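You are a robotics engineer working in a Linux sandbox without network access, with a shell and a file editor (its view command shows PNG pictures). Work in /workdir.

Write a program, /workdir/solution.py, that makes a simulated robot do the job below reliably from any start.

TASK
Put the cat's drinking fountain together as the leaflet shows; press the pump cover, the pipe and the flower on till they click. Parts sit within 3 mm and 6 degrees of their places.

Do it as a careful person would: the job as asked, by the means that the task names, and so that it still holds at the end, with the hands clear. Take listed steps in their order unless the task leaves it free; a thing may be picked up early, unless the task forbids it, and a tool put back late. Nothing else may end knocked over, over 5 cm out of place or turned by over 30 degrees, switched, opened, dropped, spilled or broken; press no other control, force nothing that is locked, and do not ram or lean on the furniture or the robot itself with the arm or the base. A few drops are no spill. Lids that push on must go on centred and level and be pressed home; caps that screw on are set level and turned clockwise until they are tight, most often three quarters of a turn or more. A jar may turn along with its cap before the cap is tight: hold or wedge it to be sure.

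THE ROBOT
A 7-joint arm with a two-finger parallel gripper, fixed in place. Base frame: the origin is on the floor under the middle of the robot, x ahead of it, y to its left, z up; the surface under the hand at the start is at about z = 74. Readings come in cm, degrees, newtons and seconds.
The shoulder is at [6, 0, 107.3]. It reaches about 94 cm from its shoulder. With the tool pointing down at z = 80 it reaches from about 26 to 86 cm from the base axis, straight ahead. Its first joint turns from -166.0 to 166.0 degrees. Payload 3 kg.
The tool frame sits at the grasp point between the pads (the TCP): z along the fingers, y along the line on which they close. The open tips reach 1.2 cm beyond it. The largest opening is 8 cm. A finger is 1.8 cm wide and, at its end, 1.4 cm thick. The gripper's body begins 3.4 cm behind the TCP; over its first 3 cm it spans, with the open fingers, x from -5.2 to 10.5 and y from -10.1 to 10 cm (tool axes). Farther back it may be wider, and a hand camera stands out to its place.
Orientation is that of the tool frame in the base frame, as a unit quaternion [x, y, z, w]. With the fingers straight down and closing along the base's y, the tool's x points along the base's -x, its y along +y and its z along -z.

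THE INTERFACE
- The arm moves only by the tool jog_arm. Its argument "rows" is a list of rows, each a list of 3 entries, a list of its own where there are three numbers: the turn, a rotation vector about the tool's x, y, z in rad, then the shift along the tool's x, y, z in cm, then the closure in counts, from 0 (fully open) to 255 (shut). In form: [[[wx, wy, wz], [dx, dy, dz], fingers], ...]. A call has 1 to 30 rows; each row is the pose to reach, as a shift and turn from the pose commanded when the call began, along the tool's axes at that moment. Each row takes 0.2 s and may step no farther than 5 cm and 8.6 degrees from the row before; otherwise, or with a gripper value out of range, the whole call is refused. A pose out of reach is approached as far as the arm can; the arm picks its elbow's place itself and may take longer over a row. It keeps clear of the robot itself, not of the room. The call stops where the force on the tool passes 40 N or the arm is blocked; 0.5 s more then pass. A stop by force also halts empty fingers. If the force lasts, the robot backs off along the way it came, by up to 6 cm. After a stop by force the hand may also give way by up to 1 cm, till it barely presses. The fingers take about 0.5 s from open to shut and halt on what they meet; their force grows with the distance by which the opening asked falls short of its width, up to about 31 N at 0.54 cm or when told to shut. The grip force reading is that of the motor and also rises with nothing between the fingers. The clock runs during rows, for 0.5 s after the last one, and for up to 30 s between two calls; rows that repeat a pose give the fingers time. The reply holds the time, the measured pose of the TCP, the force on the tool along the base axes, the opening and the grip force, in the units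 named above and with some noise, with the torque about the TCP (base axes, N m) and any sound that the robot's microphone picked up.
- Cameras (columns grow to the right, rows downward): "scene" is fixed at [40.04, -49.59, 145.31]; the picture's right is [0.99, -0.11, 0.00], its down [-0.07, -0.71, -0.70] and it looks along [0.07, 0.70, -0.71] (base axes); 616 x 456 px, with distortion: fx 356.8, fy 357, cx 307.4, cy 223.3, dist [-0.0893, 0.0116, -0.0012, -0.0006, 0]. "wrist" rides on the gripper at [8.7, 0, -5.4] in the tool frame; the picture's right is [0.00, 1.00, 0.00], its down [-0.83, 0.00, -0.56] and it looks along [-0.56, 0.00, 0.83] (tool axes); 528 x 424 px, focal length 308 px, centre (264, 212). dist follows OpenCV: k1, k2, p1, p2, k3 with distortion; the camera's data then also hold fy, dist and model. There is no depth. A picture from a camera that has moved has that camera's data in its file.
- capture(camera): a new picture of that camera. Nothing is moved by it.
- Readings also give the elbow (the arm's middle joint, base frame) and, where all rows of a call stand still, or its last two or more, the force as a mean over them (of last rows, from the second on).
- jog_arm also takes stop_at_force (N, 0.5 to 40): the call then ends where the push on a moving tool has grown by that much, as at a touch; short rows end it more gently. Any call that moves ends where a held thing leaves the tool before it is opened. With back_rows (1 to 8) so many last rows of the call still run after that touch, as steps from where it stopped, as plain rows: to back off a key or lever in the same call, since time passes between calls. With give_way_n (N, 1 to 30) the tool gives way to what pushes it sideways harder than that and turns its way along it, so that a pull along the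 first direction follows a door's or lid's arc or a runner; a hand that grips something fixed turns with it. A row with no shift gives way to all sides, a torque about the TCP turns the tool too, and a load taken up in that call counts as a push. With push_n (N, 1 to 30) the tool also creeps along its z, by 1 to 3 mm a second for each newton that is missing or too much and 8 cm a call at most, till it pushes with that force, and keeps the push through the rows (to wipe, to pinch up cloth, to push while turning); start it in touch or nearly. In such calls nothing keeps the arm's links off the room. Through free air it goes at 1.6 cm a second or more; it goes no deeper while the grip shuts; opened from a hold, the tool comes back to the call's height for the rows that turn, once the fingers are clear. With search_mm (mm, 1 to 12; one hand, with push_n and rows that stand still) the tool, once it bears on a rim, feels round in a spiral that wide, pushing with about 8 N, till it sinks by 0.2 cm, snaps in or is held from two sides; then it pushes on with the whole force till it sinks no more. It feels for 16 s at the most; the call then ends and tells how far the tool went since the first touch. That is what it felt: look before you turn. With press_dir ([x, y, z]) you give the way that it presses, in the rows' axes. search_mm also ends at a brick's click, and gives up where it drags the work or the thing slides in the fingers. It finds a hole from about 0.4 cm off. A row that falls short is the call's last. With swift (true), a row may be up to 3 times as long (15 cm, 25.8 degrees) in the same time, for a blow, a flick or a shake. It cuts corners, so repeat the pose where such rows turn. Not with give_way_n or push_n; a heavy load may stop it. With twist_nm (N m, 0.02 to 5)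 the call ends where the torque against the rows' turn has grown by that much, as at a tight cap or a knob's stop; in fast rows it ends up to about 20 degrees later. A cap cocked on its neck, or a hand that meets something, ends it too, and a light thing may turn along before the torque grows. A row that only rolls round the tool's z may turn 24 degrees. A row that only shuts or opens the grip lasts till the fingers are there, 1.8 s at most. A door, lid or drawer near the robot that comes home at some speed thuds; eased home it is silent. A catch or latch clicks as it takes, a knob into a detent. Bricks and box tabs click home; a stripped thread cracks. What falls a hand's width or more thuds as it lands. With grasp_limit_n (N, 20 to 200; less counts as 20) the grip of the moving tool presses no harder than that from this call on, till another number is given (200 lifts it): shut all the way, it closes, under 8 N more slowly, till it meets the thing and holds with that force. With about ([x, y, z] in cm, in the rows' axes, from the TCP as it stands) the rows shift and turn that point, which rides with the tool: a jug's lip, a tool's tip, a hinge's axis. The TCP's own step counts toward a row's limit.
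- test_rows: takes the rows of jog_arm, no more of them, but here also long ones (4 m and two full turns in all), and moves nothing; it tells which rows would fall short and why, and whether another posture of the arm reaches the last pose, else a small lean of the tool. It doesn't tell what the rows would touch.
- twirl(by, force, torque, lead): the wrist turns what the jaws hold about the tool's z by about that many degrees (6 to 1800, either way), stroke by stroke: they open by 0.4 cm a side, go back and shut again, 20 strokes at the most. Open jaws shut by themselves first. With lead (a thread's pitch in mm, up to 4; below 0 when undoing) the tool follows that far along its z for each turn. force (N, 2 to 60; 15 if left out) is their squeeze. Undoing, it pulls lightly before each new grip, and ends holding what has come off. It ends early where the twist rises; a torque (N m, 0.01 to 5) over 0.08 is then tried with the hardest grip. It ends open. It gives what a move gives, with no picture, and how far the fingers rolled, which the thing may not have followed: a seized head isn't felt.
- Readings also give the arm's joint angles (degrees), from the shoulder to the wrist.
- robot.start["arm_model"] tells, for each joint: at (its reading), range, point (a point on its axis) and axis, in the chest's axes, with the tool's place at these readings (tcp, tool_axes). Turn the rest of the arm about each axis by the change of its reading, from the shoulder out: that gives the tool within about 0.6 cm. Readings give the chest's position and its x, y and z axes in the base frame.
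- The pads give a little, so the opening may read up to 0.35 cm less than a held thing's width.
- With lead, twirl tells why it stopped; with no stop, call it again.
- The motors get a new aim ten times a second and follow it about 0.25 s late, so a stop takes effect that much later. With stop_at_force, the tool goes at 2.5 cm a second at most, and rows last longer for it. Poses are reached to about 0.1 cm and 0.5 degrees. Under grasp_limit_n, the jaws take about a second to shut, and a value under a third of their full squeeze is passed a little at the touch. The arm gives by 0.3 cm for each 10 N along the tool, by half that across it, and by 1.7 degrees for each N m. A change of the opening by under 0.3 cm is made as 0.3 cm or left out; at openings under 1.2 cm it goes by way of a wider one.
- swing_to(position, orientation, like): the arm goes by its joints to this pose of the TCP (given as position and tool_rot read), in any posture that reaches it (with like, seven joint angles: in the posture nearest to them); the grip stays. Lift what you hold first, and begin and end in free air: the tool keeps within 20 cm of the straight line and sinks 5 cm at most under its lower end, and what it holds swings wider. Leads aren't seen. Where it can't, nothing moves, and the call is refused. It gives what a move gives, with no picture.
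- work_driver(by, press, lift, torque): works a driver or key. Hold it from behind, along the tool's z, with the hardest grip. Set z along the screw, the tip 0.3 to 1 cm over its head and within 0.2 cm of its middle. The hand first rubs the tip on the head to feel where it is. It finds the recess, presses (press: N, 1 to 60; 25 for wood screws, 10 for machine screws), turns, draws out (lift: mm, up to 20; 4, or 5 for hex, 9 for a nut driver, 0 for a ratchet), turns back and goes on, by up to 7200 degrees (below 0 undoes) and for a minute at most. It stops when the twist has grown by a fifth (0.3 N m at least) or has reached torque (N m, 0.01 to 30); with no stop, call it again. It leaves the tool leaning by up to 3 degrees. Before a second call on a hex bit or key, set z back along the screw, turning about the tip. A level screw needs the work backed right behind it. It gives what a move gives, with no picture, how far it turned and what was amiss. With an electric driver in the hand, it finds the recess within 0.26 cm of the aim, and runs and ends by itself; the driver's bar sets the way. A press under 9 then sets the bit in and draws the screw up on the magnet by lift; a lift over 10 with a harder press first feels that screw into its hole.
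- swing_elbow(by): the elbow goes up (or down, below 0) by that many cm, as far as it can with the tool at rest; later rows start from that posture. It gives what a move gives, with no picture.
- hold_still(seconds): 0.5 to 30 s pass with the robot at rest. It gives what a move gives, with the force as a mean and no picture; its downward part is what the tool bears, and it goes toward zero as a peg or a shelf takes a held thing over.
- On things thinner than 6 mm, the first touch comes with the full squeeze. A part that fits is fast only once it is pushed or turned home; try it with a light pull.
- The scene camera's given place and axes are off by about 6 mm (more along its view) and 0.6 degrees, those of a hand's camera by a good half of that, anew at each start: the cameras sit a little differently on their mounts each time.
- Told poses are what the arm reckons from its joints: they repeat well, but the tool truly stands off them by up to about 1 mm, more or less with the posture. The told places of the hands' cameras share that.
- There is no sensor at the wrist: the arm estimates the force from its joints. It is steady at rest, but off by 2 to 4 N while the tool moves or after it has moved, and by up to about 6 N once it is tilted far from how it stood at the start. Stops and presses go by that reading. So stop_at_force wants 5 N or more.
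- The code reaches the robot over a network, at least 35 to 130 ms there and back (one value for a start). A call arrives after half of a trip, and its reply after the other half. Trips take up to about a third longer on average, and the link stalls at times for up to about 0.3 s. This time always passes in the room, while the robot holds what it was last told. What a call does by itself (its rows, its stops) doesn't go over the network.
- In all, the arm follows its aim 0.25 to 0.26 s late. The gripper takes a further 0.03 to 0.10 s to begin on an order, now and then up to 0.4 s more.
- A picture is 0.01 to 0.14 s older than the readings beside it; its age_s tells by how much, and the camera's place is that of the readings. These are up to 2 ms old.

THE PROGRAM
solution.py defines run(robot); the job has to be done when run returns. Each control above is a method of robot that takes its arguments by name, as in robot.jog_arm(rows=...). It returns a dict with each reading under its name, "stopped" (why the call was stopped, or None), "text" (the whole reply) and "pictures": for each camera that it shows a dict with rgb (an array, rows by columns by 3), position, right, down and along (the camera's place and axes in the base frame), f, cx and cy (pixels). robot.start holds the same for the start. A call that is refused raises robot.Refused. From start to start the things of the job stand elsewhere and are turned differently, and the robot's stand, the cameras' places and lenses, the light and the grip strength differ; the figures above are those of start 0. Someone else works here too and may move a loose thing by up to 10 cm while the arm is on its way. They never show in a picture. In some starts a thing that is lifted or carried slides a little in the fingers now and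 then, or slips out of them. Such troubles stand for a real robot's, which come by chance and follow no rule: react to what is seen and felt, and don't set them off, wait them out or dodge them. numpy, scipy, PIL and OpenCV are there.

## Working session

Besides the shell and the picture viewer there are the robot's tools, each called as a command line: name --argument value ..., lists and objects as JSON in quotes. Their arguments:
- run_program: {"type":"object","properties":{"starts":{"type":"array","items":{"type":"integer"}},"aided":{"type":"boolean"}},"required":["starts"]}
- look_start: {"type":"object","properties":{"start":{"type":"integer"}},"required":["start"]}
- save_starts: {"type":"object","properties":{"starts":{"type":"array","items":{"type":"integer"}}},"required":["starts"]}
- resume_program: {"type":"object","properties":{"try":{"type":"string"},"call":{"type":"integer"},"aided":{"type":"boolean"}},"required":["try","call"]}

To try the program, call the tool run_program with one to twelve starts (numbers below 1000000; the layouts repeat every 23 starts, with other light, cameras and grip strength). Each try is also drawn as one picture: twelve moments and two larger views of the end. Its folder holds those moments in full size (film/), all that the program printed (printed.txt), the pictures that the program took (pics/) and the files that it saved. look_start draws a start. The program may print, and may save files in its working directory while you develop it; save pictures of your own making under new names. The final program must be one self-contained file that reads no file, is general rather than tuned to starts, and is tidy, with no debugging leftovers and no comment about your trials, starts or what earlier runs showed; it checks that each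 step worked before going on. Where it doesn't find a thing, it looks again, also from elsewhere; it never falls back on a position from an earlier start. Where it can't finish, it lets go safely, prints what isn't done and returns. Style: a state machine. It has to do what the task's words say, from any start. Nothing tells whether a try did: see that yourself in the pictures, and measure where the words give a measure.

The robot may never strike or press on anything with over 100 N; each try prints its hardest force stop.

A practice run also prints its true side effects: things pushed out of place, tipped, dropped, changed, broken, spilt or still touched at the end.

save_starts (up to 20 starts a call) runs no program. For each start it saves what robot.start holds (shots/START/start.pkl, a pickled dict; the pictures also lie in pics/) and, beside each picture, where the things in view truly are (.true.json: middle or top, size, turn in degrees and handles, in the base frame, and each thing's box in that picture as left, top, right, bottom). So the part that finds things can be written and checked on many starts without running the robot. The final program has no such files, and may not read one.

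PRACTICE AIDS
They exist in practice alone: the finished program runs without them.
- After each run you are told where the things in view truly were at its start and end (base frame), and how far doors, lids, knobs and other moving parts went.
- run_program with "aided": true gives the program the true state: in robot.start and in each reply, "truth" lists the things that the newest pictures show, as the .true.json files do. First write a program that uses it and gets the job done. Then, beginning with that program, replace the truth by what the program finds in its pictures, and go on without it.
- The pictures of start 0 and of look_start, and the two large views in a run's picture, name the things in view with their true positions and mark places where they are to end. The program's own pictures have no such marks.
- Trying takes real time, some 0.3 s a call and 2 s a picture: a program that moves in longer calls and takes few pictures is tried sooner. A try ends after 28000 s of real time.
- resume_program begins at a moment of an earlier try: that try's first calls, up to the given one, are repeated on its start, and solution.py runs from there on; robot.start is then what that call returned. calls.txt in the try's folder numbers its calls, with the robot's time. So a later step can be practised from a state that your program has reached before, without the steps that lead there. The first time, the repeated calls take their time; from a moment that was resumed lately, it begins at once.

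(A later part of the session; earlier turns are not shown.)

```bash
cd /workdir && cat src/a_model.py
```

```text
"""Assembles the cat fountain: pump, impeller, cover, foam ring, pipe, tray, filters, dish, flower.

Lengths are in cm, angles in degrees, forces in N. A part's pose is the middle of its foot and
its rotation; every measure of a part counts from that foot.
"""
from contextlib import suppress
from dataclasses import dataclass, field, replace
from enum import Enum, auto
from functools import cached_property, lru_cache
from itertools import chain, takewhile

import cv2
import numpy as np
from scipy.ndimage import map_coordinates
from scipy.optimize import least_squares, linear_sum_assignment
from scipy.spatial.transform import Rotation as Rot

TABLE = 74.0
SHOULDER = np.array([6.0, 0.0, 107.3])
UP = np.array([0.0, 0.0, 1.0])


# ---------------------------------------------------------------- geometry

def turn(axis, degrees):
    return Rot.from_euler(axis, degrees, degrees=True)


def heading(degrees):
    a = np.radians(degrees)
    return np.stack([np.cos(a), np.sin(a), 0 * a], -1)


def bearing(way):
    return float(np.degrees(np.arctan2(way[1], way[0])))


def unit(way):
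    return way / (np.linalg.norm(way) + 1e-12)


def azimuth(point):
    return bearing(point - SHOULDER)


def radius(point):
    return apart(point, SHOULDER)


def apart(a, b):
    return float(np.hypot(a[0] - b[0], a[1] - b[1]))


def at_height(point, z):
    return np.array([point[0], point[1], z], float)


def wrap(degrees, period=360.0):
    return (degrees + period / 2) % period - period / 2


def circle(r, z, count, centre=(0.0, 0.0)):
    return r * heading(np.arange(count) * 360.0 / count) + [centre[0], centre[1], z]


@dataclass(frozen=True)
class Pose:
    p: np.ndarray
    rot: Rot = field(default_factory=Rot.identity)

    def __mul__(self, other):
        return Pose(self.apply(other.p), self.rot * other.rot)

    def apply(self, points):
        return np.asarray(points, float) @ self.rot.as_matrix().T + self.p

    def local(self, points):
        return (np.asarray(points, float) - self.p) @ self.rot.as_matrix()

    def inv(self):
        return Pose(self.local(np.zeros(3)), self.rot.inv())

    @property
    def axis(self):
        return self.rot.apply(UP)

    @property
    def tilt(self):
        return float(np.degrees(np.arccos(np.clip(self.axis[2], -1, 1))))

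    @property
    def yaw(self):
        return bearing(self.rot.apply([1.0, 0.0, 0.0]))

    def shifted(self, shift):
        return Pose(self.p + shift, self.rot)

    def turned_from(self, other):
        """The angle between this pose's axis and the other's."""
        return float(np.degrees(np.arccos(np.clip(self.axis @ other.axis, -1, 1))))


@dataclass(frozen=True)
class Tube:
    outer: float
    inner: float
    low: float
    high: float

    def distance(self, points):
        r = np.hypot(points[..., 0], points[..., 1])
        across = np.maximum(r - self.outer, self.inner - r) if self.inner else r - self.outer
        along = np.maximum(self.low - points[..., 2], points[..., 2] - self.high)
        return outside(np.stack([across, along], -1))

    def hides(self, points, eye, skin=0.03):
        ray = eye - points
        rise = np.where(np.abs(ray[:, 2]) < 1e-9, 1e-9, ray[:, 2])
        ends = (np.array([[self.low + skin], [self.high - skin]]) - points[:, 2]) / rise
        first, last = np.maximum(ends.min(0), 0), np.minimum(ends.max(0), 1)
        nearest = -(points[:, :2] * ray[:, :2]).sum(1) / ((ray[:, :2] ** 2).sum(1) + 1e-12)
        r = [np.linalg.norm(points[:, :2] + t[:, None] * ray[:, :2], axis=1)
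             for t in (first, last, np.clip(nearest, first, last))]
        return (first < last) & (r[2] < self.outer - skin) & (np.maximum(r[0], r[1]) > self.inner + skin)


@dataclass(frozen=True)
class Box:
    low: tuple
    high: tuple
    rot: Rot = field(default_factory=Rot.identity)

    def distance(self, points):
        points = points @ self.rot.as_matrix()
        return outside(np.maximum(self.low - points, points - self.high))

    def hides(self, points, eye, skin=0.03):
        start, ray = points @ self.rot.as_matrix(), (eye - points) @ self.rot.as_matrix()
        ray = np.where(np.abs(ray) < 1e-9, 1e-9, ray)
        a, b = (np.add(self.low, skin) - start) / ray, (np.subtract(self.high, skin) - start) / ray
        return np.maximum(np.minimum(a, b).max(1), 0) < np.minimum(np.maximum(a, b).min(1), 1)

    def edges(self, spacing):
        """Points along the twelve edges and the edges' directions."""
        points, ways = [], []
        for i in range(3):
            j, k = (i + 1) % 3, (i + 2) % 3
            count = max(1, round((self.high[i] - self.low[i]) / spacing))
            for a in (self.low[j], self.high[j]):
                for b in (self.low[k], self.high[k]):
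                    line = np.empty((count, 3))
                    line[:, i] = self.low[i] + (np.arange(count) + 0.5) / count * (self.high[i] - self.low[i])
                    line[:, j], line[:, k] = a, b
                    points.append(line)
                    ways.append(np.tile(np.eye(3)[i], (count, 1)))
        return self.rot.apply(np.vstack(points)), self.rot.apply(np.vstack(ways))


def outside(excess):
    """Signed distance to a solid, from how far a point lies beyond each pair of its faces."""
    return np.linalg.norm(np.maximum(excess, 0), axis=-1) + np.minimum(excess.max(-1), 0)


def skin(solids):
    """Points over the edges and walls of solids."""
    return np.vstack([s.edges(1.0)[0] if isinstance(s, Box) else
                      np.vstack([circle(s.outer, z, 4 * int(2 + s.outer))
                                 for z in np.linspace(s.low, s.high, 2 + int((s.high - s.low) / 1.5))])
                      for s in solids])


def hidden(points, eye, blockers):
    """Which points a (solids, pose) blocker hides from an eye."""
    covered = np.zeros(len(points), bool)
    for solids, pose in blockers:
        local_points, local_eye = pose.local(points), pose.local(eye)
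        for solid in solids:
            covered |= solid.hides(local_points, local_eye)
    return covered


# ---------------------------------------------------------------- what the things look like

@dataclass(frozen=True)
class Shape:
    solids: tuple          # Tubes and Boxes that make up the thing
    rims: tuple = ()       # (r, z): circles that show as edges
    petals: tuple = ()     # (r, z, swell): rims that swell and shrink once in each period
    walls: tuple = ()      # (r, low, high): round walls whose outline shows
    blades: tuple = ()     # Boxes whose edges show
    dots: tuple = ()       # printed holes, as points
    period: float = 0.0    # the turn after which it looks the same; 0 for a round thing
    patches: tuple = ()    # (r, z, arc facing the camera, colour, lightness against the table or None)
    surround: tuple = ()   # (r, z near, z far): the outline round which the table shows
    rests: tuple = (0,)    # the tilts at which it can rest, upright first
    steady: float = 5.0    # from up to this tilt it settles upright

    @cached_property
    def points(self):
        return skin(self.solids)

    @cached_property
    def middle(self):
        return self.points[:, 2].max() / 2 * UP

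    @cached_property
    def size(self):
        return float(np.linalg.norm(self.points - self.middle, axis=1).max())

    def foot_height(self, tilts):
        """How high its foot is over what it touches when it is tilted so far."""
        tilts = np.radians(tilts)[..., None]
        return (np.hypot(*self.points[:, :2].T) * np.sin(tilts) - self.points[:, 2] * np.cos(tilts)).max(-1)

    def resting(self, place, tilt=0.0, yaw=0.0):
        """Its pose when it rests with its middle over a place and its head towards yaw."""
        rot = Rot.from_euler('ZY', [yaw, tilt], degrees=True)
        return Pose(at_height(place - rot.apply(self.middle), place[2] + self.foot_height(tilt)), rot)


VANES = tuple(Box((-1.05, -0.08, 2.2), (1.05, 0.08, 3.2), turn('z', a)) for a in (0, 60, 120))
WELL_OFFSET = 4.6
STAND_TOP = 0.6
CARD = Box((-21.0, 0.0, -0.2), (21.0, 29.7, 0.0), turn('x', 63.1))

SHAPES = {
    'basin': Shape(
        (Tube(8.99, 8.38, 0, 7.7), Tube(8.89, 8.48, 7.7, 7.8), Tube(8.9, 0, 0, 0.6), Tube(8.9, 7.79, 0, 5.62),
         Tube(2.3, 1.9, 0.6, 1.4)),
        rims=((8.99, 7.7), (8.38, 7.7)),
        patches=((8.3, 7.8, 360, 'blue', None), (7.0, 7.8, 360, 'blue', None)),
        surround=(9.9, 0, 7.8)),
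    'pump': Shape(
        (Tube(1.78, 0.72, 0.92, 2.83), Tube(1.72, 0, 0, 0.92), Tube(1.2, 0.72, 2.83, 3.15)),
        rims=((1.78, 2.83), (1.72, 0.04), (0.72, 3.15), (1.2, 3.15), (1.78, 0.92)), walls=((1.77, 0.5, 2.8),),
        patches=((1.4, 2.8, 360, 'plain', -0.7), (0.4, 3.1, 360, 'plain', -1.5), (1.7, 0.8, 120, 'plain', -0.8)),
        surround=(2.2, 0, 2.9), rests=(0, 90, 180), steady=12.0),
    'impeller': Shape(
        (Tube(0.65, 0, 0, 1.9), Tube(0.28, 0, 1.9, 3.2)) + VANES,
        rims=((0.65, 0.0),), walls=((0.65, 0, 1.9),), blades=VANES, period=60.0,
        patches=((0.3, 3.0, 360, 'yellow', None), (0.6, 2.8, 360, 'yellow', None), (0.3, 0.4, 120, 'any', -0.8)),
        surround=(1.45, 0.3, 3.0), rests=(0, 80, 180), steady=4.0),
    'cover': Shape(
        (Tube(1.8, 0, 0, 1.82), Tube(1.7, 0, 1.82, 1.9), Tube(0.48, 0, 1.9, 3.09)),
        rims=((1.8, 1.82), (1.81, 0.02), (0.27, 3.09)), walls=((1.8, 0, 1.82), (0.48, 1.9, 3.0)),
        patches=((1.4, 1.9, 360, 'plain', 0.1), (0.8, 1.9, 360, 'plain', 0.1), (1.7, 0.6, 120, 'plain', -0.15)),
        surround=(2.2, 0, 2.0), rests=(0, 90, 137), steady=12.0),
    'ring': Shape(
        (Tube(2.8, 1.87, 0.14, 2.02), Tube(2.55, 2.1, 0, 2.2)),
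        rims=((2.8, 2.02), (1.87, 2.02), (2.81, 0.14), (1.87, 0.12)), walls=((2.8, 0.1, 2.0),),
        patches=((2.3, 2.2, 360, 'blue', None), (2.6, 0.8, 120, 'blue', None)),
        surround=(3.1, 0, 2.2), rests=(0, 90), steady=15.0),
    'pipe': Shape(
        (Tube(0.8, 0.53, 0, 6.16),),
        rims=((0.8, 6.16), (0.52, 6.13), (0.81, 0.03), (0.52, 0.03)), walls=((0.8, 0, 6.2),),
        patches=((0.4, 0.8, 120, 'plain', 0.3), (0.4, 2.5, 120, 'plain', 0.45), (0.4, 4.4, 120, 'plain', 0.45)),
        surround=(1.2, 0, 6.2), rests=(0, 90), steady=2.5),
    'tray': Shape(
        (Tube(8.27, 7.85, 0, 1.2), Tube(8.27, 0.85, 0, 0.4), Tube(1.38, 0.85, 0, 2.0)),
        rims=((8.27, 1.2), (8.27, 0.0), (0.85, 2.0)), period=180.0,
        dots=(np.delete(circle(7.0, 0.41, 24), [0, 12], 0),
              circle(1.2, 0.41, 8, (WELL_OFFSET, 0)), circle(1.2, 0.41, 8, (-WELL_OFFSET, 0))),
        patches=((7.8, 1.2, 360, 'plain', 0.5), (5.5, 0.4, 360, 'plain', 0.55), (2.5, 0.4, 360, 'plain', 0.55)),
        surround=(8.65, 0, 1.2)),
    'filter': Shape(
        (Tube(2.19, 0, 0.07, 1.39), Tube(2.05, 0, 0, 1.5)),
        rims=((2.19, 1.39), (2.19, 0.07)), walls=((2.19, 0, 1.4),),
        patches=((1.75, 1.5, 360, 'plain', -0.2), (1.1, 1.5, 360, 'plain', -0.1), (2.1, 0.6, 120, 'plain', -0.85)),
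        surround=(2.55, 0, 1.5), rests=(0, 90), steady=15.0),
    'dish': Shape(
        (Tube(8.9, 0.9, 0.5, 0.9), Tube(8.9, 8.5, 0.5, 1.4), Tube(1.5, 0.9, 0, 2.8)),
        rims=((8.9, 1.4),), period=18.0, dots=(circle(7.4, 0.9, 20),),
        patches=((8.4, 1.0, 360, 'plain', None), (5.5, 0.9, 360, 'plain', None), (3.0, 0.9, 360, 'plain', None)),
        surround=(9.4, 0.4, 1.4)),
    'flower': Shape(
        (Tube(1.2, 0.83, 0, 1.4), Tube(2.45, 0, 1.4, 1.65), Tube(1.15, 0, 1.65, 2.1), Tube(0.9, 0, 2.1, 2.4)),
        rims=((0.26, 2.4), (1.15, 1.7), (1.15, 2.08), (1.2, 0.0)), petals=((2.47, 1.65, 0.19),), period=60.0,
        patches=((0.7, 2.3, 360, 'yellow', None), (1.8, 1.7, 360, 'plain', 0.55)),
        surround=(2.9, 1.0, 1.7), rests=(0, 44), steady=8.0),
    'stand': Shape((Box((-6.0, -2.5, 0.0), (6.0, 2.5, STAND_TOP)), Box((-5.2, -1.6, 1.0), (5.2, 1.6, 2.2)))),
    'leaflet': Shape((CARD, Box((-14.0, 7.0, 0.0), (14.0, 19.3, 13.0))), blades=(CARD,), period=360.0),
}
```

```bash
cd /workdir && cat src/b_vision.py
```

```text
# ---------------------------------------------------------------- pictures

HUES = {'plain': (0.0, 0.0), 'blue': (-0.36, 0.22), 'yellow': (0.22, -0.95), 'green': (-0.2, -0.22)}


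def log_colour(rgb):
    """Lightness and two colour ratios, none of which a change of exposure distorts."""
    v = np.log(cv2.GaussianBlur(rgb.astype(np.float32), (0, 0), 0.7) + 8)
    return np.dstack([v.mean(2), v[..., 0] - v[..., 1], v[..., 2] - v[..., 1]])


def pick(image, uv):
    """Values of an image at points; outside of it they are NaN."""
    flat = uv.reshape(-1, 2)
    return map_coordinates(image, [flat[:, 1], flat[:, 0]], order=1, cval=np.nan).reshape(uv.shape[:-1])


def finger_solids(gap):
    """Both fingers in the tool frame."""
    half = gap / 2
    return tuple(Box(*np.sort([[-width, side * (half + near), top], [width, side * (half + far), tip]], 0))
                 for side in (-1, 1)
                 for width, near, far, top, tip in ((1.05, -0.1, 1.6, -1.2, 1.35), (1.15, 0.2, 2.7, -3.6, -1.0)))


@dataclass
class View:
    """A picture of the wrist camera, with the poses of the camera and the tool."""
    rgb: np.ndarray
    camera: Pose
    focal: float
    centre: np.ndarray
    tool: Pose
    gap: float
    white: np.ndarray = None
    table_hue: np.ndarray = None

    def project(self, points):
        q = self.camera.local(points)
        return q[..., :2] / np.maximum(q[..., 2:], 1e-3) * self.focal + self.centre

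    def on_level(self, uv, z):
        rays = self.camera.rot.apply(np.c_[(uv - self.centre) / self.focal, np.ones(len(uv))])
        return self.camera.p + rays * ((z - self.camera.p[2]) / np.minimum(rays[:, 2], -1e-3))[:, None]

    def inside(self, uv, border=0):
        return np.all((uv >= border) & (uv <= np.subtract(self.rgb.shape[1::-1], 1 + border)), -1)

    def shows(self, points, blockers=(), border=3):
        """Which points lie in the picture, hidden neither by a finger nor by a (solids, pose) blocker."""
        covered = hidden(points, self.camera.p, [(finger_solids(self.gap), self.tool), *blockers])
        return self.inside(self.project(points), border) & ~covered

    @cached_property
    def colours(self):
        """For each colour, how much each pixel is of it; 'light' is the lightness against the table."""
        colour = log_colour(self.rgb)
        hue = colour[..., 1:] - self.white
        far = {name: ((hue - h) ** 2).sum(2) for name, h in {**HUES, 'table': self.table_hue}.items()}
        least = np.minimum.reduce(list(far.values()))
        weight = {name: np.exp((least - d) / 0.03) for name, d in far.items()}
        total = sum(weight.values())
        maps = {name: (w / total).astype(np.float32) for name, w in weight.items()}
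        wood = maps['table'] > 0.5
        maps['light'] = colour[..., 0] - np.median(colour[..., 0][wood] if wood.mean() > 0.03 else colour[..., 0])
        maps['any'] = np.ones_like(maps['light'])
        maps['ground'] = maps['table'] + maps['green']
        return {name: np.where(self.fingers, np.float32('nan'), m) for name, m in maps.items()}

    @cached_property
    def fingers(self):
        mask = np.zeros(self.rgb.shape[:2], np.uint8)
        for box in finger_solids(self.gap):
            corners = self.project(self.tool.apply(box.edges(0.2)[0]))
            cv2.fillConvexPoly(mask, cv2.convexHull(np.round(corners).astype(np.int32)), 1)
        return mask > 0

    @cached_property
    def slopes(self):
        smooth = cv2.GaussianBlur(self.rgb.astype(np.float32), (0, 0), 0.9)
        level = cv2.GaussianBlur(smooth.mean(2), (0, 0), 3.0)[..., None] + 25
        return [cv2.Sobel(smooth, cv2.CV_32F, dx, 1 - dx, ksize=1) / (2 * level) for dx in (1, 0)]

    def edge_strength(self, uv, normals):
        """Contrast across the given directions; uv is points by samples by 2."""
        uv = uv.astype(np.float32)
        gx, gy = (cv2.remap(g, uv[..., 0], uv[..., 1], cv2.INTER_LINEAR) for g in self.slopes)
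        across = gx * normals[:, None, :1] + gy * normals[:, None, 1:]
        along = gy * normals[:, None, :1] - gx * normals[:, None, 1:]
        return np.maximum(np.linalg.norm(across, axis=2) - np.linalg.norm(along, axis=2), 0)

    @cached_property
    def dark_dots(self):
        grey = cv2.cvtColor(self.rgb, cv2.COLOR_RGB2GRAY).astype(np.float32)
        paper = cv2.morphologyEx(grey, cv2.MORPH_CLOSE, cv2.getStructuringElement(cv2.MORPH_ELLIPSE, (25, 25)))
        depth = (paper - grey) / (paper + 1)
        count, labels, stats, _ = cv2.connectedComponentsWithStats((depth > 0.38).astype(np.uint8))
        found = []
        for i in range(1, count):
            x, y, w, h, area = stats[i]
            whole = x > 1 and y > 1 and x + w < grey.shape[1] - 1 and y + h < grey.shape[0] - 1
            if whole and 3 < area < 480 and area > 0.5 * w * h and max(w, h) < 3 * min(w, h):
                window = np.s_[y - 1:y + h + 1, x - 1:x + w + 1]
                near = cv2.dilate((labels[window] == i).astype(np.uint8), np.ones((3, 3)))
                m = cv2.moments(np.maximum(depth[window] - 0.18, 0) * near)
                found.append([x - 1 + m['m10'] / m['m00'], y - 1 + m['m01'] / m['m00']])
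        return np.array(found).reshape(-1, 2)


# ---------------------------------------------------------------- finding things by their colours

def likeness(view, shape, feet):
    """How well an upright thing at each of these places would explain the picture, 0 to 1."""
    away = feet[:, :2] - view.camera.p[:2]
    away = np.degrees(np.arctan2(away[:, 1], away[:, 0]))[:, None]

    def sample(colour, r, z, angles):
        uv = view.project(feet[:, None] + r * heading(away + angles) + np.multiply.outer(z, UP))
        return pick(view.colours[colour], uv)

    score = np.ones(len(feet))
    for r, z, arc, colour, light in shape.patches:
        angles = 180 + arc * ((np.arange(14) + 0.5) / 14 - 0.5)
        score *= np.nan_to_num(sample(colour, r, z, angles), nan=0.5).mean(1)
        if light is not None:
            seen = np.nan_to_num(sample('light', r, z, angles), nan=light).mean(1)
            score *= 1 / (1 + ((seen - light) / (0.45 + 0.25 * abs(light))) ** 4)
    r, near, far = shape.surround
    angles = np.arange(20) * 18.0
    heights = near + (far - near) * np.clip(0.5 + np.cos(np.radians(angles)), 0, 1)
    return score * np.nan_to_num(sample('ground', r, heights, angles), nan=0.5).mean(1) ** 2


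def candidates(view, kind, z):
    """The likeliest places of an upright thing whose foot is at height z, as (score, foot), best first."""
    shape = SHAPES[kind]
    r, height, _, colour, _ = shape.patches[0]
    size = shape.surround[0]
    step = 6 if size > 5 else 2
    mask = cv2.dilate((view.colours[colour] > 0.5).astype(np.uint8), np.ones((5, 5)))
    if kind == 'ring':
        mask = cv2.morphologyEx(mask, cv2.MORPH_CLOSE, np.ones((91, 91)))
    feet = view.on_level(np.argwhere(mask[::step, ::step])[:, ::-1] * float(step), z + height)
    cell = 0.5 if size > 5 else 0.25
    feet = np.unique(np.round(feet[np.hypot(*(feet - SHOULDER)[:, :2].T) < 100, :2] / cell), axis=0) * cell
    feet = np.c_[feet, np.full(len(feet), z)]
    scores = likeness(view, shape, feet) if len(feet) else np.zeros(0)
    found = []
    while len(found) < 4 and scores.max(initial=0) > 0.08:
        foot = feet[scores.argmax()]
        if view.shows(foot[None] + height * UP)[0]:
            found.append((float(scores.max()), foot))
        scores[np.hypot(*(feet - foot)[:, :2].T) < 1.5 * size] = 0
    return found


# ---------------------------------------------------------------- measuring things by edges and dots

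def outline(view, shape, pose, blockers):
    """The edge points of a thing that the picture shows, in the thing's frame, and their normals in the picture."""
    eye = pose.local(view.camera.p)
    spacing = 4 * np.linalg.norm(eye) / view.focal
    points, ways = [], []
    for r, z in shape.rims:
        spokes = circle(1.0, 0.0, int(np.clip(2 * np.pi * r / spacing, 20, 160)))
        points.append(r * spokes + z * UP)
        ways.append(np.cross(UP, spokes))
    for r, z, swell in shape.petals:
        angles = np.arange(0.0, 360.0, 5.0)
        curve = (r + swell * np.cos(2 * np.pi * angles / shape.period))[:, None] * heading(angles) + z * UP
        points.append(curve)
        ways.append(np.roll(curve, -1, 0) - np.roll(curve, 1, 0))
    for r, low, high in shape.walls:
        if np.hypot(*eye[:2]) > 1.05 * r:
            heights = np.linspace(low, high, int(np.clip((high - low) / spacing, 4, 40)))[1:-1]
            for side in (-1, 1):
                angle = bearing(eye) + side * np.degrees(np.arccos(r / np.hypot(*eye[:2])))
                points.append(r * heading(angle) + heights[:, None] * UP)
                ways.append(np.tile(UP, (len(heights), 1)))
    for blade in shape.blades:
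        edge_points, edge_ways = blade.edges(spacing)
        points.append(edge_points)
        ways.append(edge_ways)
    points, ways = np.vstack(points), np.vstack(ways)
    seen = view.shows(pose.apply(points), [(shape.solids, pose), *blockers], border=5)
    points, ways = points[seen], ways[seen]
    along = view.project(pose.apply(points + 0.01 * ways)) - view.project(pose.apply(points))
    along /= np.linalg.norm(along, axis=1, keepdims=True) + 1e-12
    return points, along[:, ::-1] * [1, -1]


def best_shift(view, shape, pose, shifts, blockers):
    """Of the given shifts of a thing, the one that lays its outline on the most edges: (score, pose)."""
    points, normals = outline(view, shape, pose, blockers)
    if len(points) < 8:
        return 0.0, pose
    strength = view.edge_strength(view.project(pose.apply(points)[:, None] + shifts), normals)
    score = (strength / (strength + 0.04)).mean(0)
    return float(score.max()), pose.shifted(shifts[score.argmax()])


def edge_matches(view, shape, pose, blockers, reach):
    """Model points, the edges found beside them, normals and weights."""
    points, normals = outline(view, shape, pose, blockers)
    if not len(points):
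        return points, normals, normals, np.zeros(0)
    uv = view.project(pose.apply(points))
    steps = np.arange(-reach - 1, reach + 1.5)
    strength = view.edge_strength(uv[:, None] + steps[:, None] * normals[:, None], normals)
    before, here, after = strength[:, :-2], strength[:, 1:-1], strength[:, 2:]
    peaks = np.where((here >= before) & (here > after), here, 0)
    best = (np.arange(len(uv)), (peaks / (1 + (steps[1:-1] / reach) ** 2)).argmax(1))
    bend = np.minimum(before[best] - 2 * here[best] + after[best], -1e-6)
    offset = steps[1:-1][best[1]] + np.clip((before[best] - after[best]) / (2 * bend), -0.5, 0.5)
    return points, uv + offset[:, None] * normals, normals, peaks[best] ** 2 / (peaks[best] ** 2 + 0.03 ** 2)


def dot_pairs(view, shape, pose, blockers, reach):
    """The model's dots that have a dark dot within reach (cm), those dots, and how many should show."""
    points = np.vstack(shape.dots)
    points = points[view.shows(pose.apply(points + 0.1 * UP), [(shape.solids, pose), *blockers])]
    if not len(points) or not len(view.dark_dots):
        return points[:0], np.zeros((0, 2)), len(points)
    world = pose.apply(points)
    gaps = np.linalg.norm(view.project(world)[:, None] - view.dark_dots, axis=2)
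    near = gaps.min(1) < reach * view.focal / np.linalg.norm(world - view.camera.p, axis=1)
    return points[near], view.dark_dots[gaps.argmin(1)[near]], len(points)


def dot_matches(view, shape, pose, blockers, reach):
    points, found, _ = dot_pairs(view, shape, pose, blockers, reach)
    normals = np.tile(np.eye(2), (len(points), 1))
    return np.repeat(points, 2, 0), np.repeat(found, 2, 0), normals, np.full(len(normals), 12.0)


def align_dots(view, shape, pose, spread):
    """The shift and turn of a thing that lays the most of its dots on dark dots."""
    model = np.vstack(shape.dots)
    eye = pose.local(view.camera.p)
    rays = np.c_[(view.dark_dots - view.centre) / view.focal, np.ones(len(view.dark_dots))]
    rays = (pose.rot.inv() * view.camera.rot).apply(rays).reshape(-1, 3)
    seen = (eye + rays * ((model[0, 2] - eye[2]) / np.minimum(rays[:, 2], -1e-3))[:, None])[:, :2]
    cells = int(2 * spread / 0.15) + 3
    best = (0.0, pose)
    for yaw in np.arange(0, shape.period, 1.0):
        shifts = (seen[:, None] - turn('z', yaw).apply(model)[:, :2]).reshape(-1, 2)
        votes, xs, ys = np.histogram2d(*shifts.T, cells, [[-0.075 * cells, 0.075 * cells]] * 2)
        votes = cv2.GaussianBlur(votes, (3, 3), 0.9, borderType=cv2.BORDER_CONSTANT)
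        i, j = np.unravel_index(votes.argmax(), votes.shape)
        if votes[i, j] > best[0]:
            best = (votes[i, j], pose * Pose(np.array([xs[i] + 0.075, ys[j] + 0.075, 0.0]), turn('z', yaw)))
    return best[1]


FLAT = (1.0, 0.001, 0.001)   # how free a fit is: across (cm), in height (cm), in tilt (degrees)
FREE = (1.0, 1.0, 20.0)


@dataclass
class Fit:
    pose: Pose
    support: float   # the share of the expected edges or dots that the pictures bear out


def measure(views, shape, guess, freedom=FLAT, spread=0.4, blockers=(), plane=np.eye(3)[:2]):
    """Fits a thing's pose to pictures, from a guess that is off by at most spread in a plane."""
    pose = guess
    if shape.dots:
        pose = align_dots(views[0], shape, guess, spread)
    elif spread:
        steps = np.arange(-spread, spread + 1e-6, max(0.05, spread / 14))
        shifts = np.stack(np.meshgrid(steps, steps), -1).reshape(-1, 2) @ plane
        turns = np.arange(0, shape.period, 5.0) if 0 < shape.period < 360 else [0.0]
        pose = max((best_shift(views[0], shape, Pose(guess.p, guess.rot * turn('z', a)), shifts, blockers)
                    for a in turns), key=lambda found: found[0])[1]
    start = pose
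    across, height, tilt = freedom
    swivel = 20.0 if 10 < guess.tilt < 170 else 0.001
    sigma = np.r_[across, across, height, np.radians([tilt, tilt, swivel, 20.0 if shape.period else 0.001])]

    def moved(x):
        rot = Rot.from_rotvec(x[3:6]) * start.rot * Rot.from_rotvec(x[6] * UP)
        return Pose(start.apply(shape.middle) + x[:3] - rot.apply(shape.middle), rot)

    def errors(x, matches):
        now = moved(x)
        return np.concatenate([((v.project(now.apply(points)) - found) * normals).sum(1)
                               for v, (points, found, normals, _) in zip(views, matches)])

    x = np.zeros(7)
    for reach in (5, 4, 3, 2, 2):
        if shape.dots:
            matches = [dot_matches(v, shape, pose, blockers, 0.08 * reach) for v in views]
        else:
            matches = [edge_matches(v, shape, pose, blockers, reach) for v in views]
        weights = np.concatenate([m[3] for m in matches])
        if len(weights) < 8:
            return Fit(guess, 0.0)
        slope = np.stack([(errors(x + 1e-4 * e, matches) - errors(x, matches)) / 1e-4 for e in np.eye(7)], 1)
        for _ in range(3):
            error = errors(x, matches)
            w = weights / (1 + (error / (0.35 * reach)) ** 2)
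            x = x - np.linalg.solve(slope.T @ (w[:, None] * slope) + np.diag(sigma ** -2),
                                    slope.T @ (w * error) + x / sigma ** 2)
        pose = moved(x)
    if shape.dots:
        pairs = [dot_pairs(v, shape, pose, blockers, 0.08) for v in views]
        return Fit(pose, sum(len(p[0]) for p in pairs) / max(8, sum(p[2] for p in pairs)))
    return Fit(pose, float(np.mean((np.abs(errors(x, matches)) < 1.3) * weights)))


# ---------------------------------------------------------------- taking stock of the table

def find_leaflet(views):
    """The pose of the middle of the card's lower edge, or None."""
    edge, rise = np.linspace(-20, 20, 21), np.linspace(1, 13, 9)
    sides = [np.c_[0 * rise + side, rise, 0 * rise] for side in (-20.2, 20.2, -22.0, 22.0)]
    card = CARD.rot.apply(np.vstack([np.c_[edge, 0 * edge + 1, 0 * edge], *sides[:2]]))
    around = np.vstack([np.c_[edge, 0 * edge - 1, 0 * edge], CARD.rot.apply(np.vstack(sides[2:]))])

    def best(places):
        score = np.zeros(len(places))
        along, back = heading(places[:, 2])[:, None], heading(places[:, 2] + 90)[:, None]
        for points, sign in ((card, -1), (around, 1)):
            world = (places * [1, 1, 0] + TABLE * UP)[:, None] + points[:, :1] * along + points[:, 1:2] * back
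            seen = np.array([pick(v.colours['table'], v.project(world + points[:, 2:] * UP)) for v in views])
            score += sign * (np.nansum(seen - 0.5, 0) / np.maximum(np.isfinite(seen).sum(0), 1)).mean(1)
        return places[score.argmax()], score.max()

    def grid(*axes):
        return np.stack(np.meshgrid(*axes), -1).reshape(-1, 3)

    r, angle, skew = grid(np.arange(56, 98, 1.2), np.arange(-66, 76, 1.5), np.arange(-27, 28, 3.0)).T
    place, _ = best(np.c_[(r[:, None] * heading(angle) + SHOULDER)[:, :2], angle - 90 + skew])
    place, score = best(place + grid(np.arange(-3, 3.1, 0.5), np.arange(-3, 3.1, 0.5), np.arange(-4, 4.1)))
    if score < 0.45:
        return None
    return measure(views, SHAPES['leaflet'], Pose(at_height(place, TABLE), turn('z', place[2])), spread=0).pose


def find_stand(views, near):
    """The pose of the green stand that is near a point, or None."""
    points = np.vstack([v.on_level(np.argwhere(v.colours['green'] > 0.8)[:, ::-1] * 1.0, TABLE + STAND_TOP)
                        for v in views])[:, :2]
    points = np.unique(np.round(points / 0.3), axis=0) * 0.3
    for reach in (11.0, 7.0):
        points = points[np.hypot(*(points - near[:2]).T) < reach]
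        if len(points) < 50:
            return None
        near = points.mean(0)
    way = np.linalg.svd(points - near, full_matrices=False)[2][0]
    return Pose(at_height(near, TABLE), turn('z', bearing(way)))


@lru_cache(maxsize=None)
def from_afar(kind):
    """A thing's shape without the dots, which show only from close by."""
    shape = SHAPES[kind]
    return replace(shape, dots=(), period=0.0) if shape.dots else shape


def sightings(views, kind, z=TABLE):
    """Upright things of a kind that the pictures show, as (score, pose), best first."""
    shape, found = from_afar(kind), []
    spotted = sorted(((*c, i) for i, v in enumerate(views) for c in candidates(v, kind, z)), key=lambda c: -c[0])
    for score, foot, i in spotted[:6]:
        if score > 0.15:
            fit = measure(views[i:i + 1], shape, Pose(foot), spread=1.5 if shape.surround[0] > 5 else 0.5)
            found.append((fit.support * np.sqrt(score), fit.pose))
    return sorted(found, key=lambda f: -f[0])


# ---------------------------------------------------------------- finding a part that may have tumbled

class Patch:
    """A square of a picture round a place, with the evidence of each pixel for something on the table."""
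    HALF = 36

    def __init__(self, view, centre, reach, blockers):
        self.view = view
        self.cell = reach / self.HALF
        steps = np.arange(-self.HALF, self.HALF + 1) * self.cell * view.focal / view.camera.local(centre)[2]
        self.pixels = view.project(centre) + np.stack(np.meshgrid(steps, steps), -1)
        self.ground = view.on_level(self.pixels.reshape(-1, 2), TABLE)
        known = self.cover(blockers)
        free = cv2.dilate(known, np.ones((3, 3))) == 0
        self.evidence = (np.nan_to_num(1 - 2 * pick(view.colours['ground'], self.pixels)) * free).astype(np.float32)

    def cover(self, blockers):
        return hidden(self.ground, self.view.camera.p, blockers).reshape(self.pixels.shape[:2]).astype(np.float32)

    def match(self, shape, pose):
        """The shift of a thing that covers the most evidence: (score, pose)."""
        scores = cv2.filter2D(self.evidence, -1, self.cover([(shape.solids, pose)]), borderType=cv2.BORDER_CONSTANT)
        best = np.unravel_index(scores.argmax(), scores.shape)
        ends = self.view.on_level(np.array([self.pixels[self.HALF, self.HALF], self.pixels[best]]),
                                  pose.apply(shape.middle)[2])
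        return float(scores.max()), pose.shifted(ends[1] - ends[0])

    def overlap(self, shape, pose):
        """How well a thing's silhouette agrees with the evidence, 0 to 1."""
        cover = self.cover([(shape.solids, pose)])
        band = cv2.dilate(cover, np.ones((2 * round(0.6 / self.cell) + 1,) * 2)) - cover
        thing, table = np.maximum(self.evidence, 0), np.maximum(-self.evidence, 0)
        right = (cover * thing).sum() + 20
        return float(right / (right + (cover * table).sum() + (band * thing).sum()))


def confirm(view, shape, guess, spread, blockers):
    """Measures a resting thing; the support counts its silhouette as well as its edges."""
    fit = measure([view], shape, guess, spread=spread, blockers=blockers)
    centre = fit.pose.apply(shape.middle)
    if not view.shows(centre[None], border=0)[0]:
        return Fit(guess, 0.0)
    return Fit(fit.pose, fit.support * Patch(view, centre, 1.2 * shape.size + 1, blockers).overlap(shape, fit.pose))


def recognise(view, shape, place, blockers):
    """The best fit of a thing that rests near a place, whichever way up."""
    patch = Patch(view, shape.resting(place).apply(shape.middle), 1.2 * shape.size + 1.5, blockers)
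    guesses = []
    for tilt in shape.rests:
        yaws = range(0, 360, 15) if tilt % 180 else [0]
        matches = sorted((patch.match(shape, shape.resting(place, tilt, yaw)) for yaw in yaws), key=lambda m: -m[0])
        guesses += [pose for _, pose in matches[:6]]
    return max((confirm(view, shape, guess, 0.5 if shape.size < 5 else 1.5, blockers) for guess in guesses),
               key=lambda fit: fit.support)


def strays(view, shape, blockers):
    """The places on the table at which something of about a thing's size shows that no known thing explains."""
    pixels = np.stack(np.meshgrid(np.arange(0.0, view.rgb.shape[1], 2), np.arange(0.0, view.rgb.shape[0], 2)), -1)
    ground = view.on_level(pixels.reshape(-1, 2), TABLE)
    known = hidden(ground, view.camera.p, blockers).reshape(pixels.shape[:2]).astype(np.uint8)
    mask = (view.colours['ground'][::2, ::2] < 0.5) & (cv2.dilate(known, np.ones((5, 5))) == 0)
    count, labels = cv2.connectedComponents(cv2.morphologyEx(mask.astype(np.uint8), cv2.MORPH_OPEN, np.ones((3, 3))))
    places = []
    for i in range(1, count):
        middle = view.on_level(pixels[labels == i].mean(0)[None], TABLE + min(1.2, shape.middle[2]))[0]
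        area = (labels == i).sum() * (2 * view.camera.local(middle)[2] / view.focal) ** 2
        if radius(middle) < 100 and 0.15 < area / shape.size ** 2 < 6:
            places.append(at_height(middle, TABLE))
    return places
```

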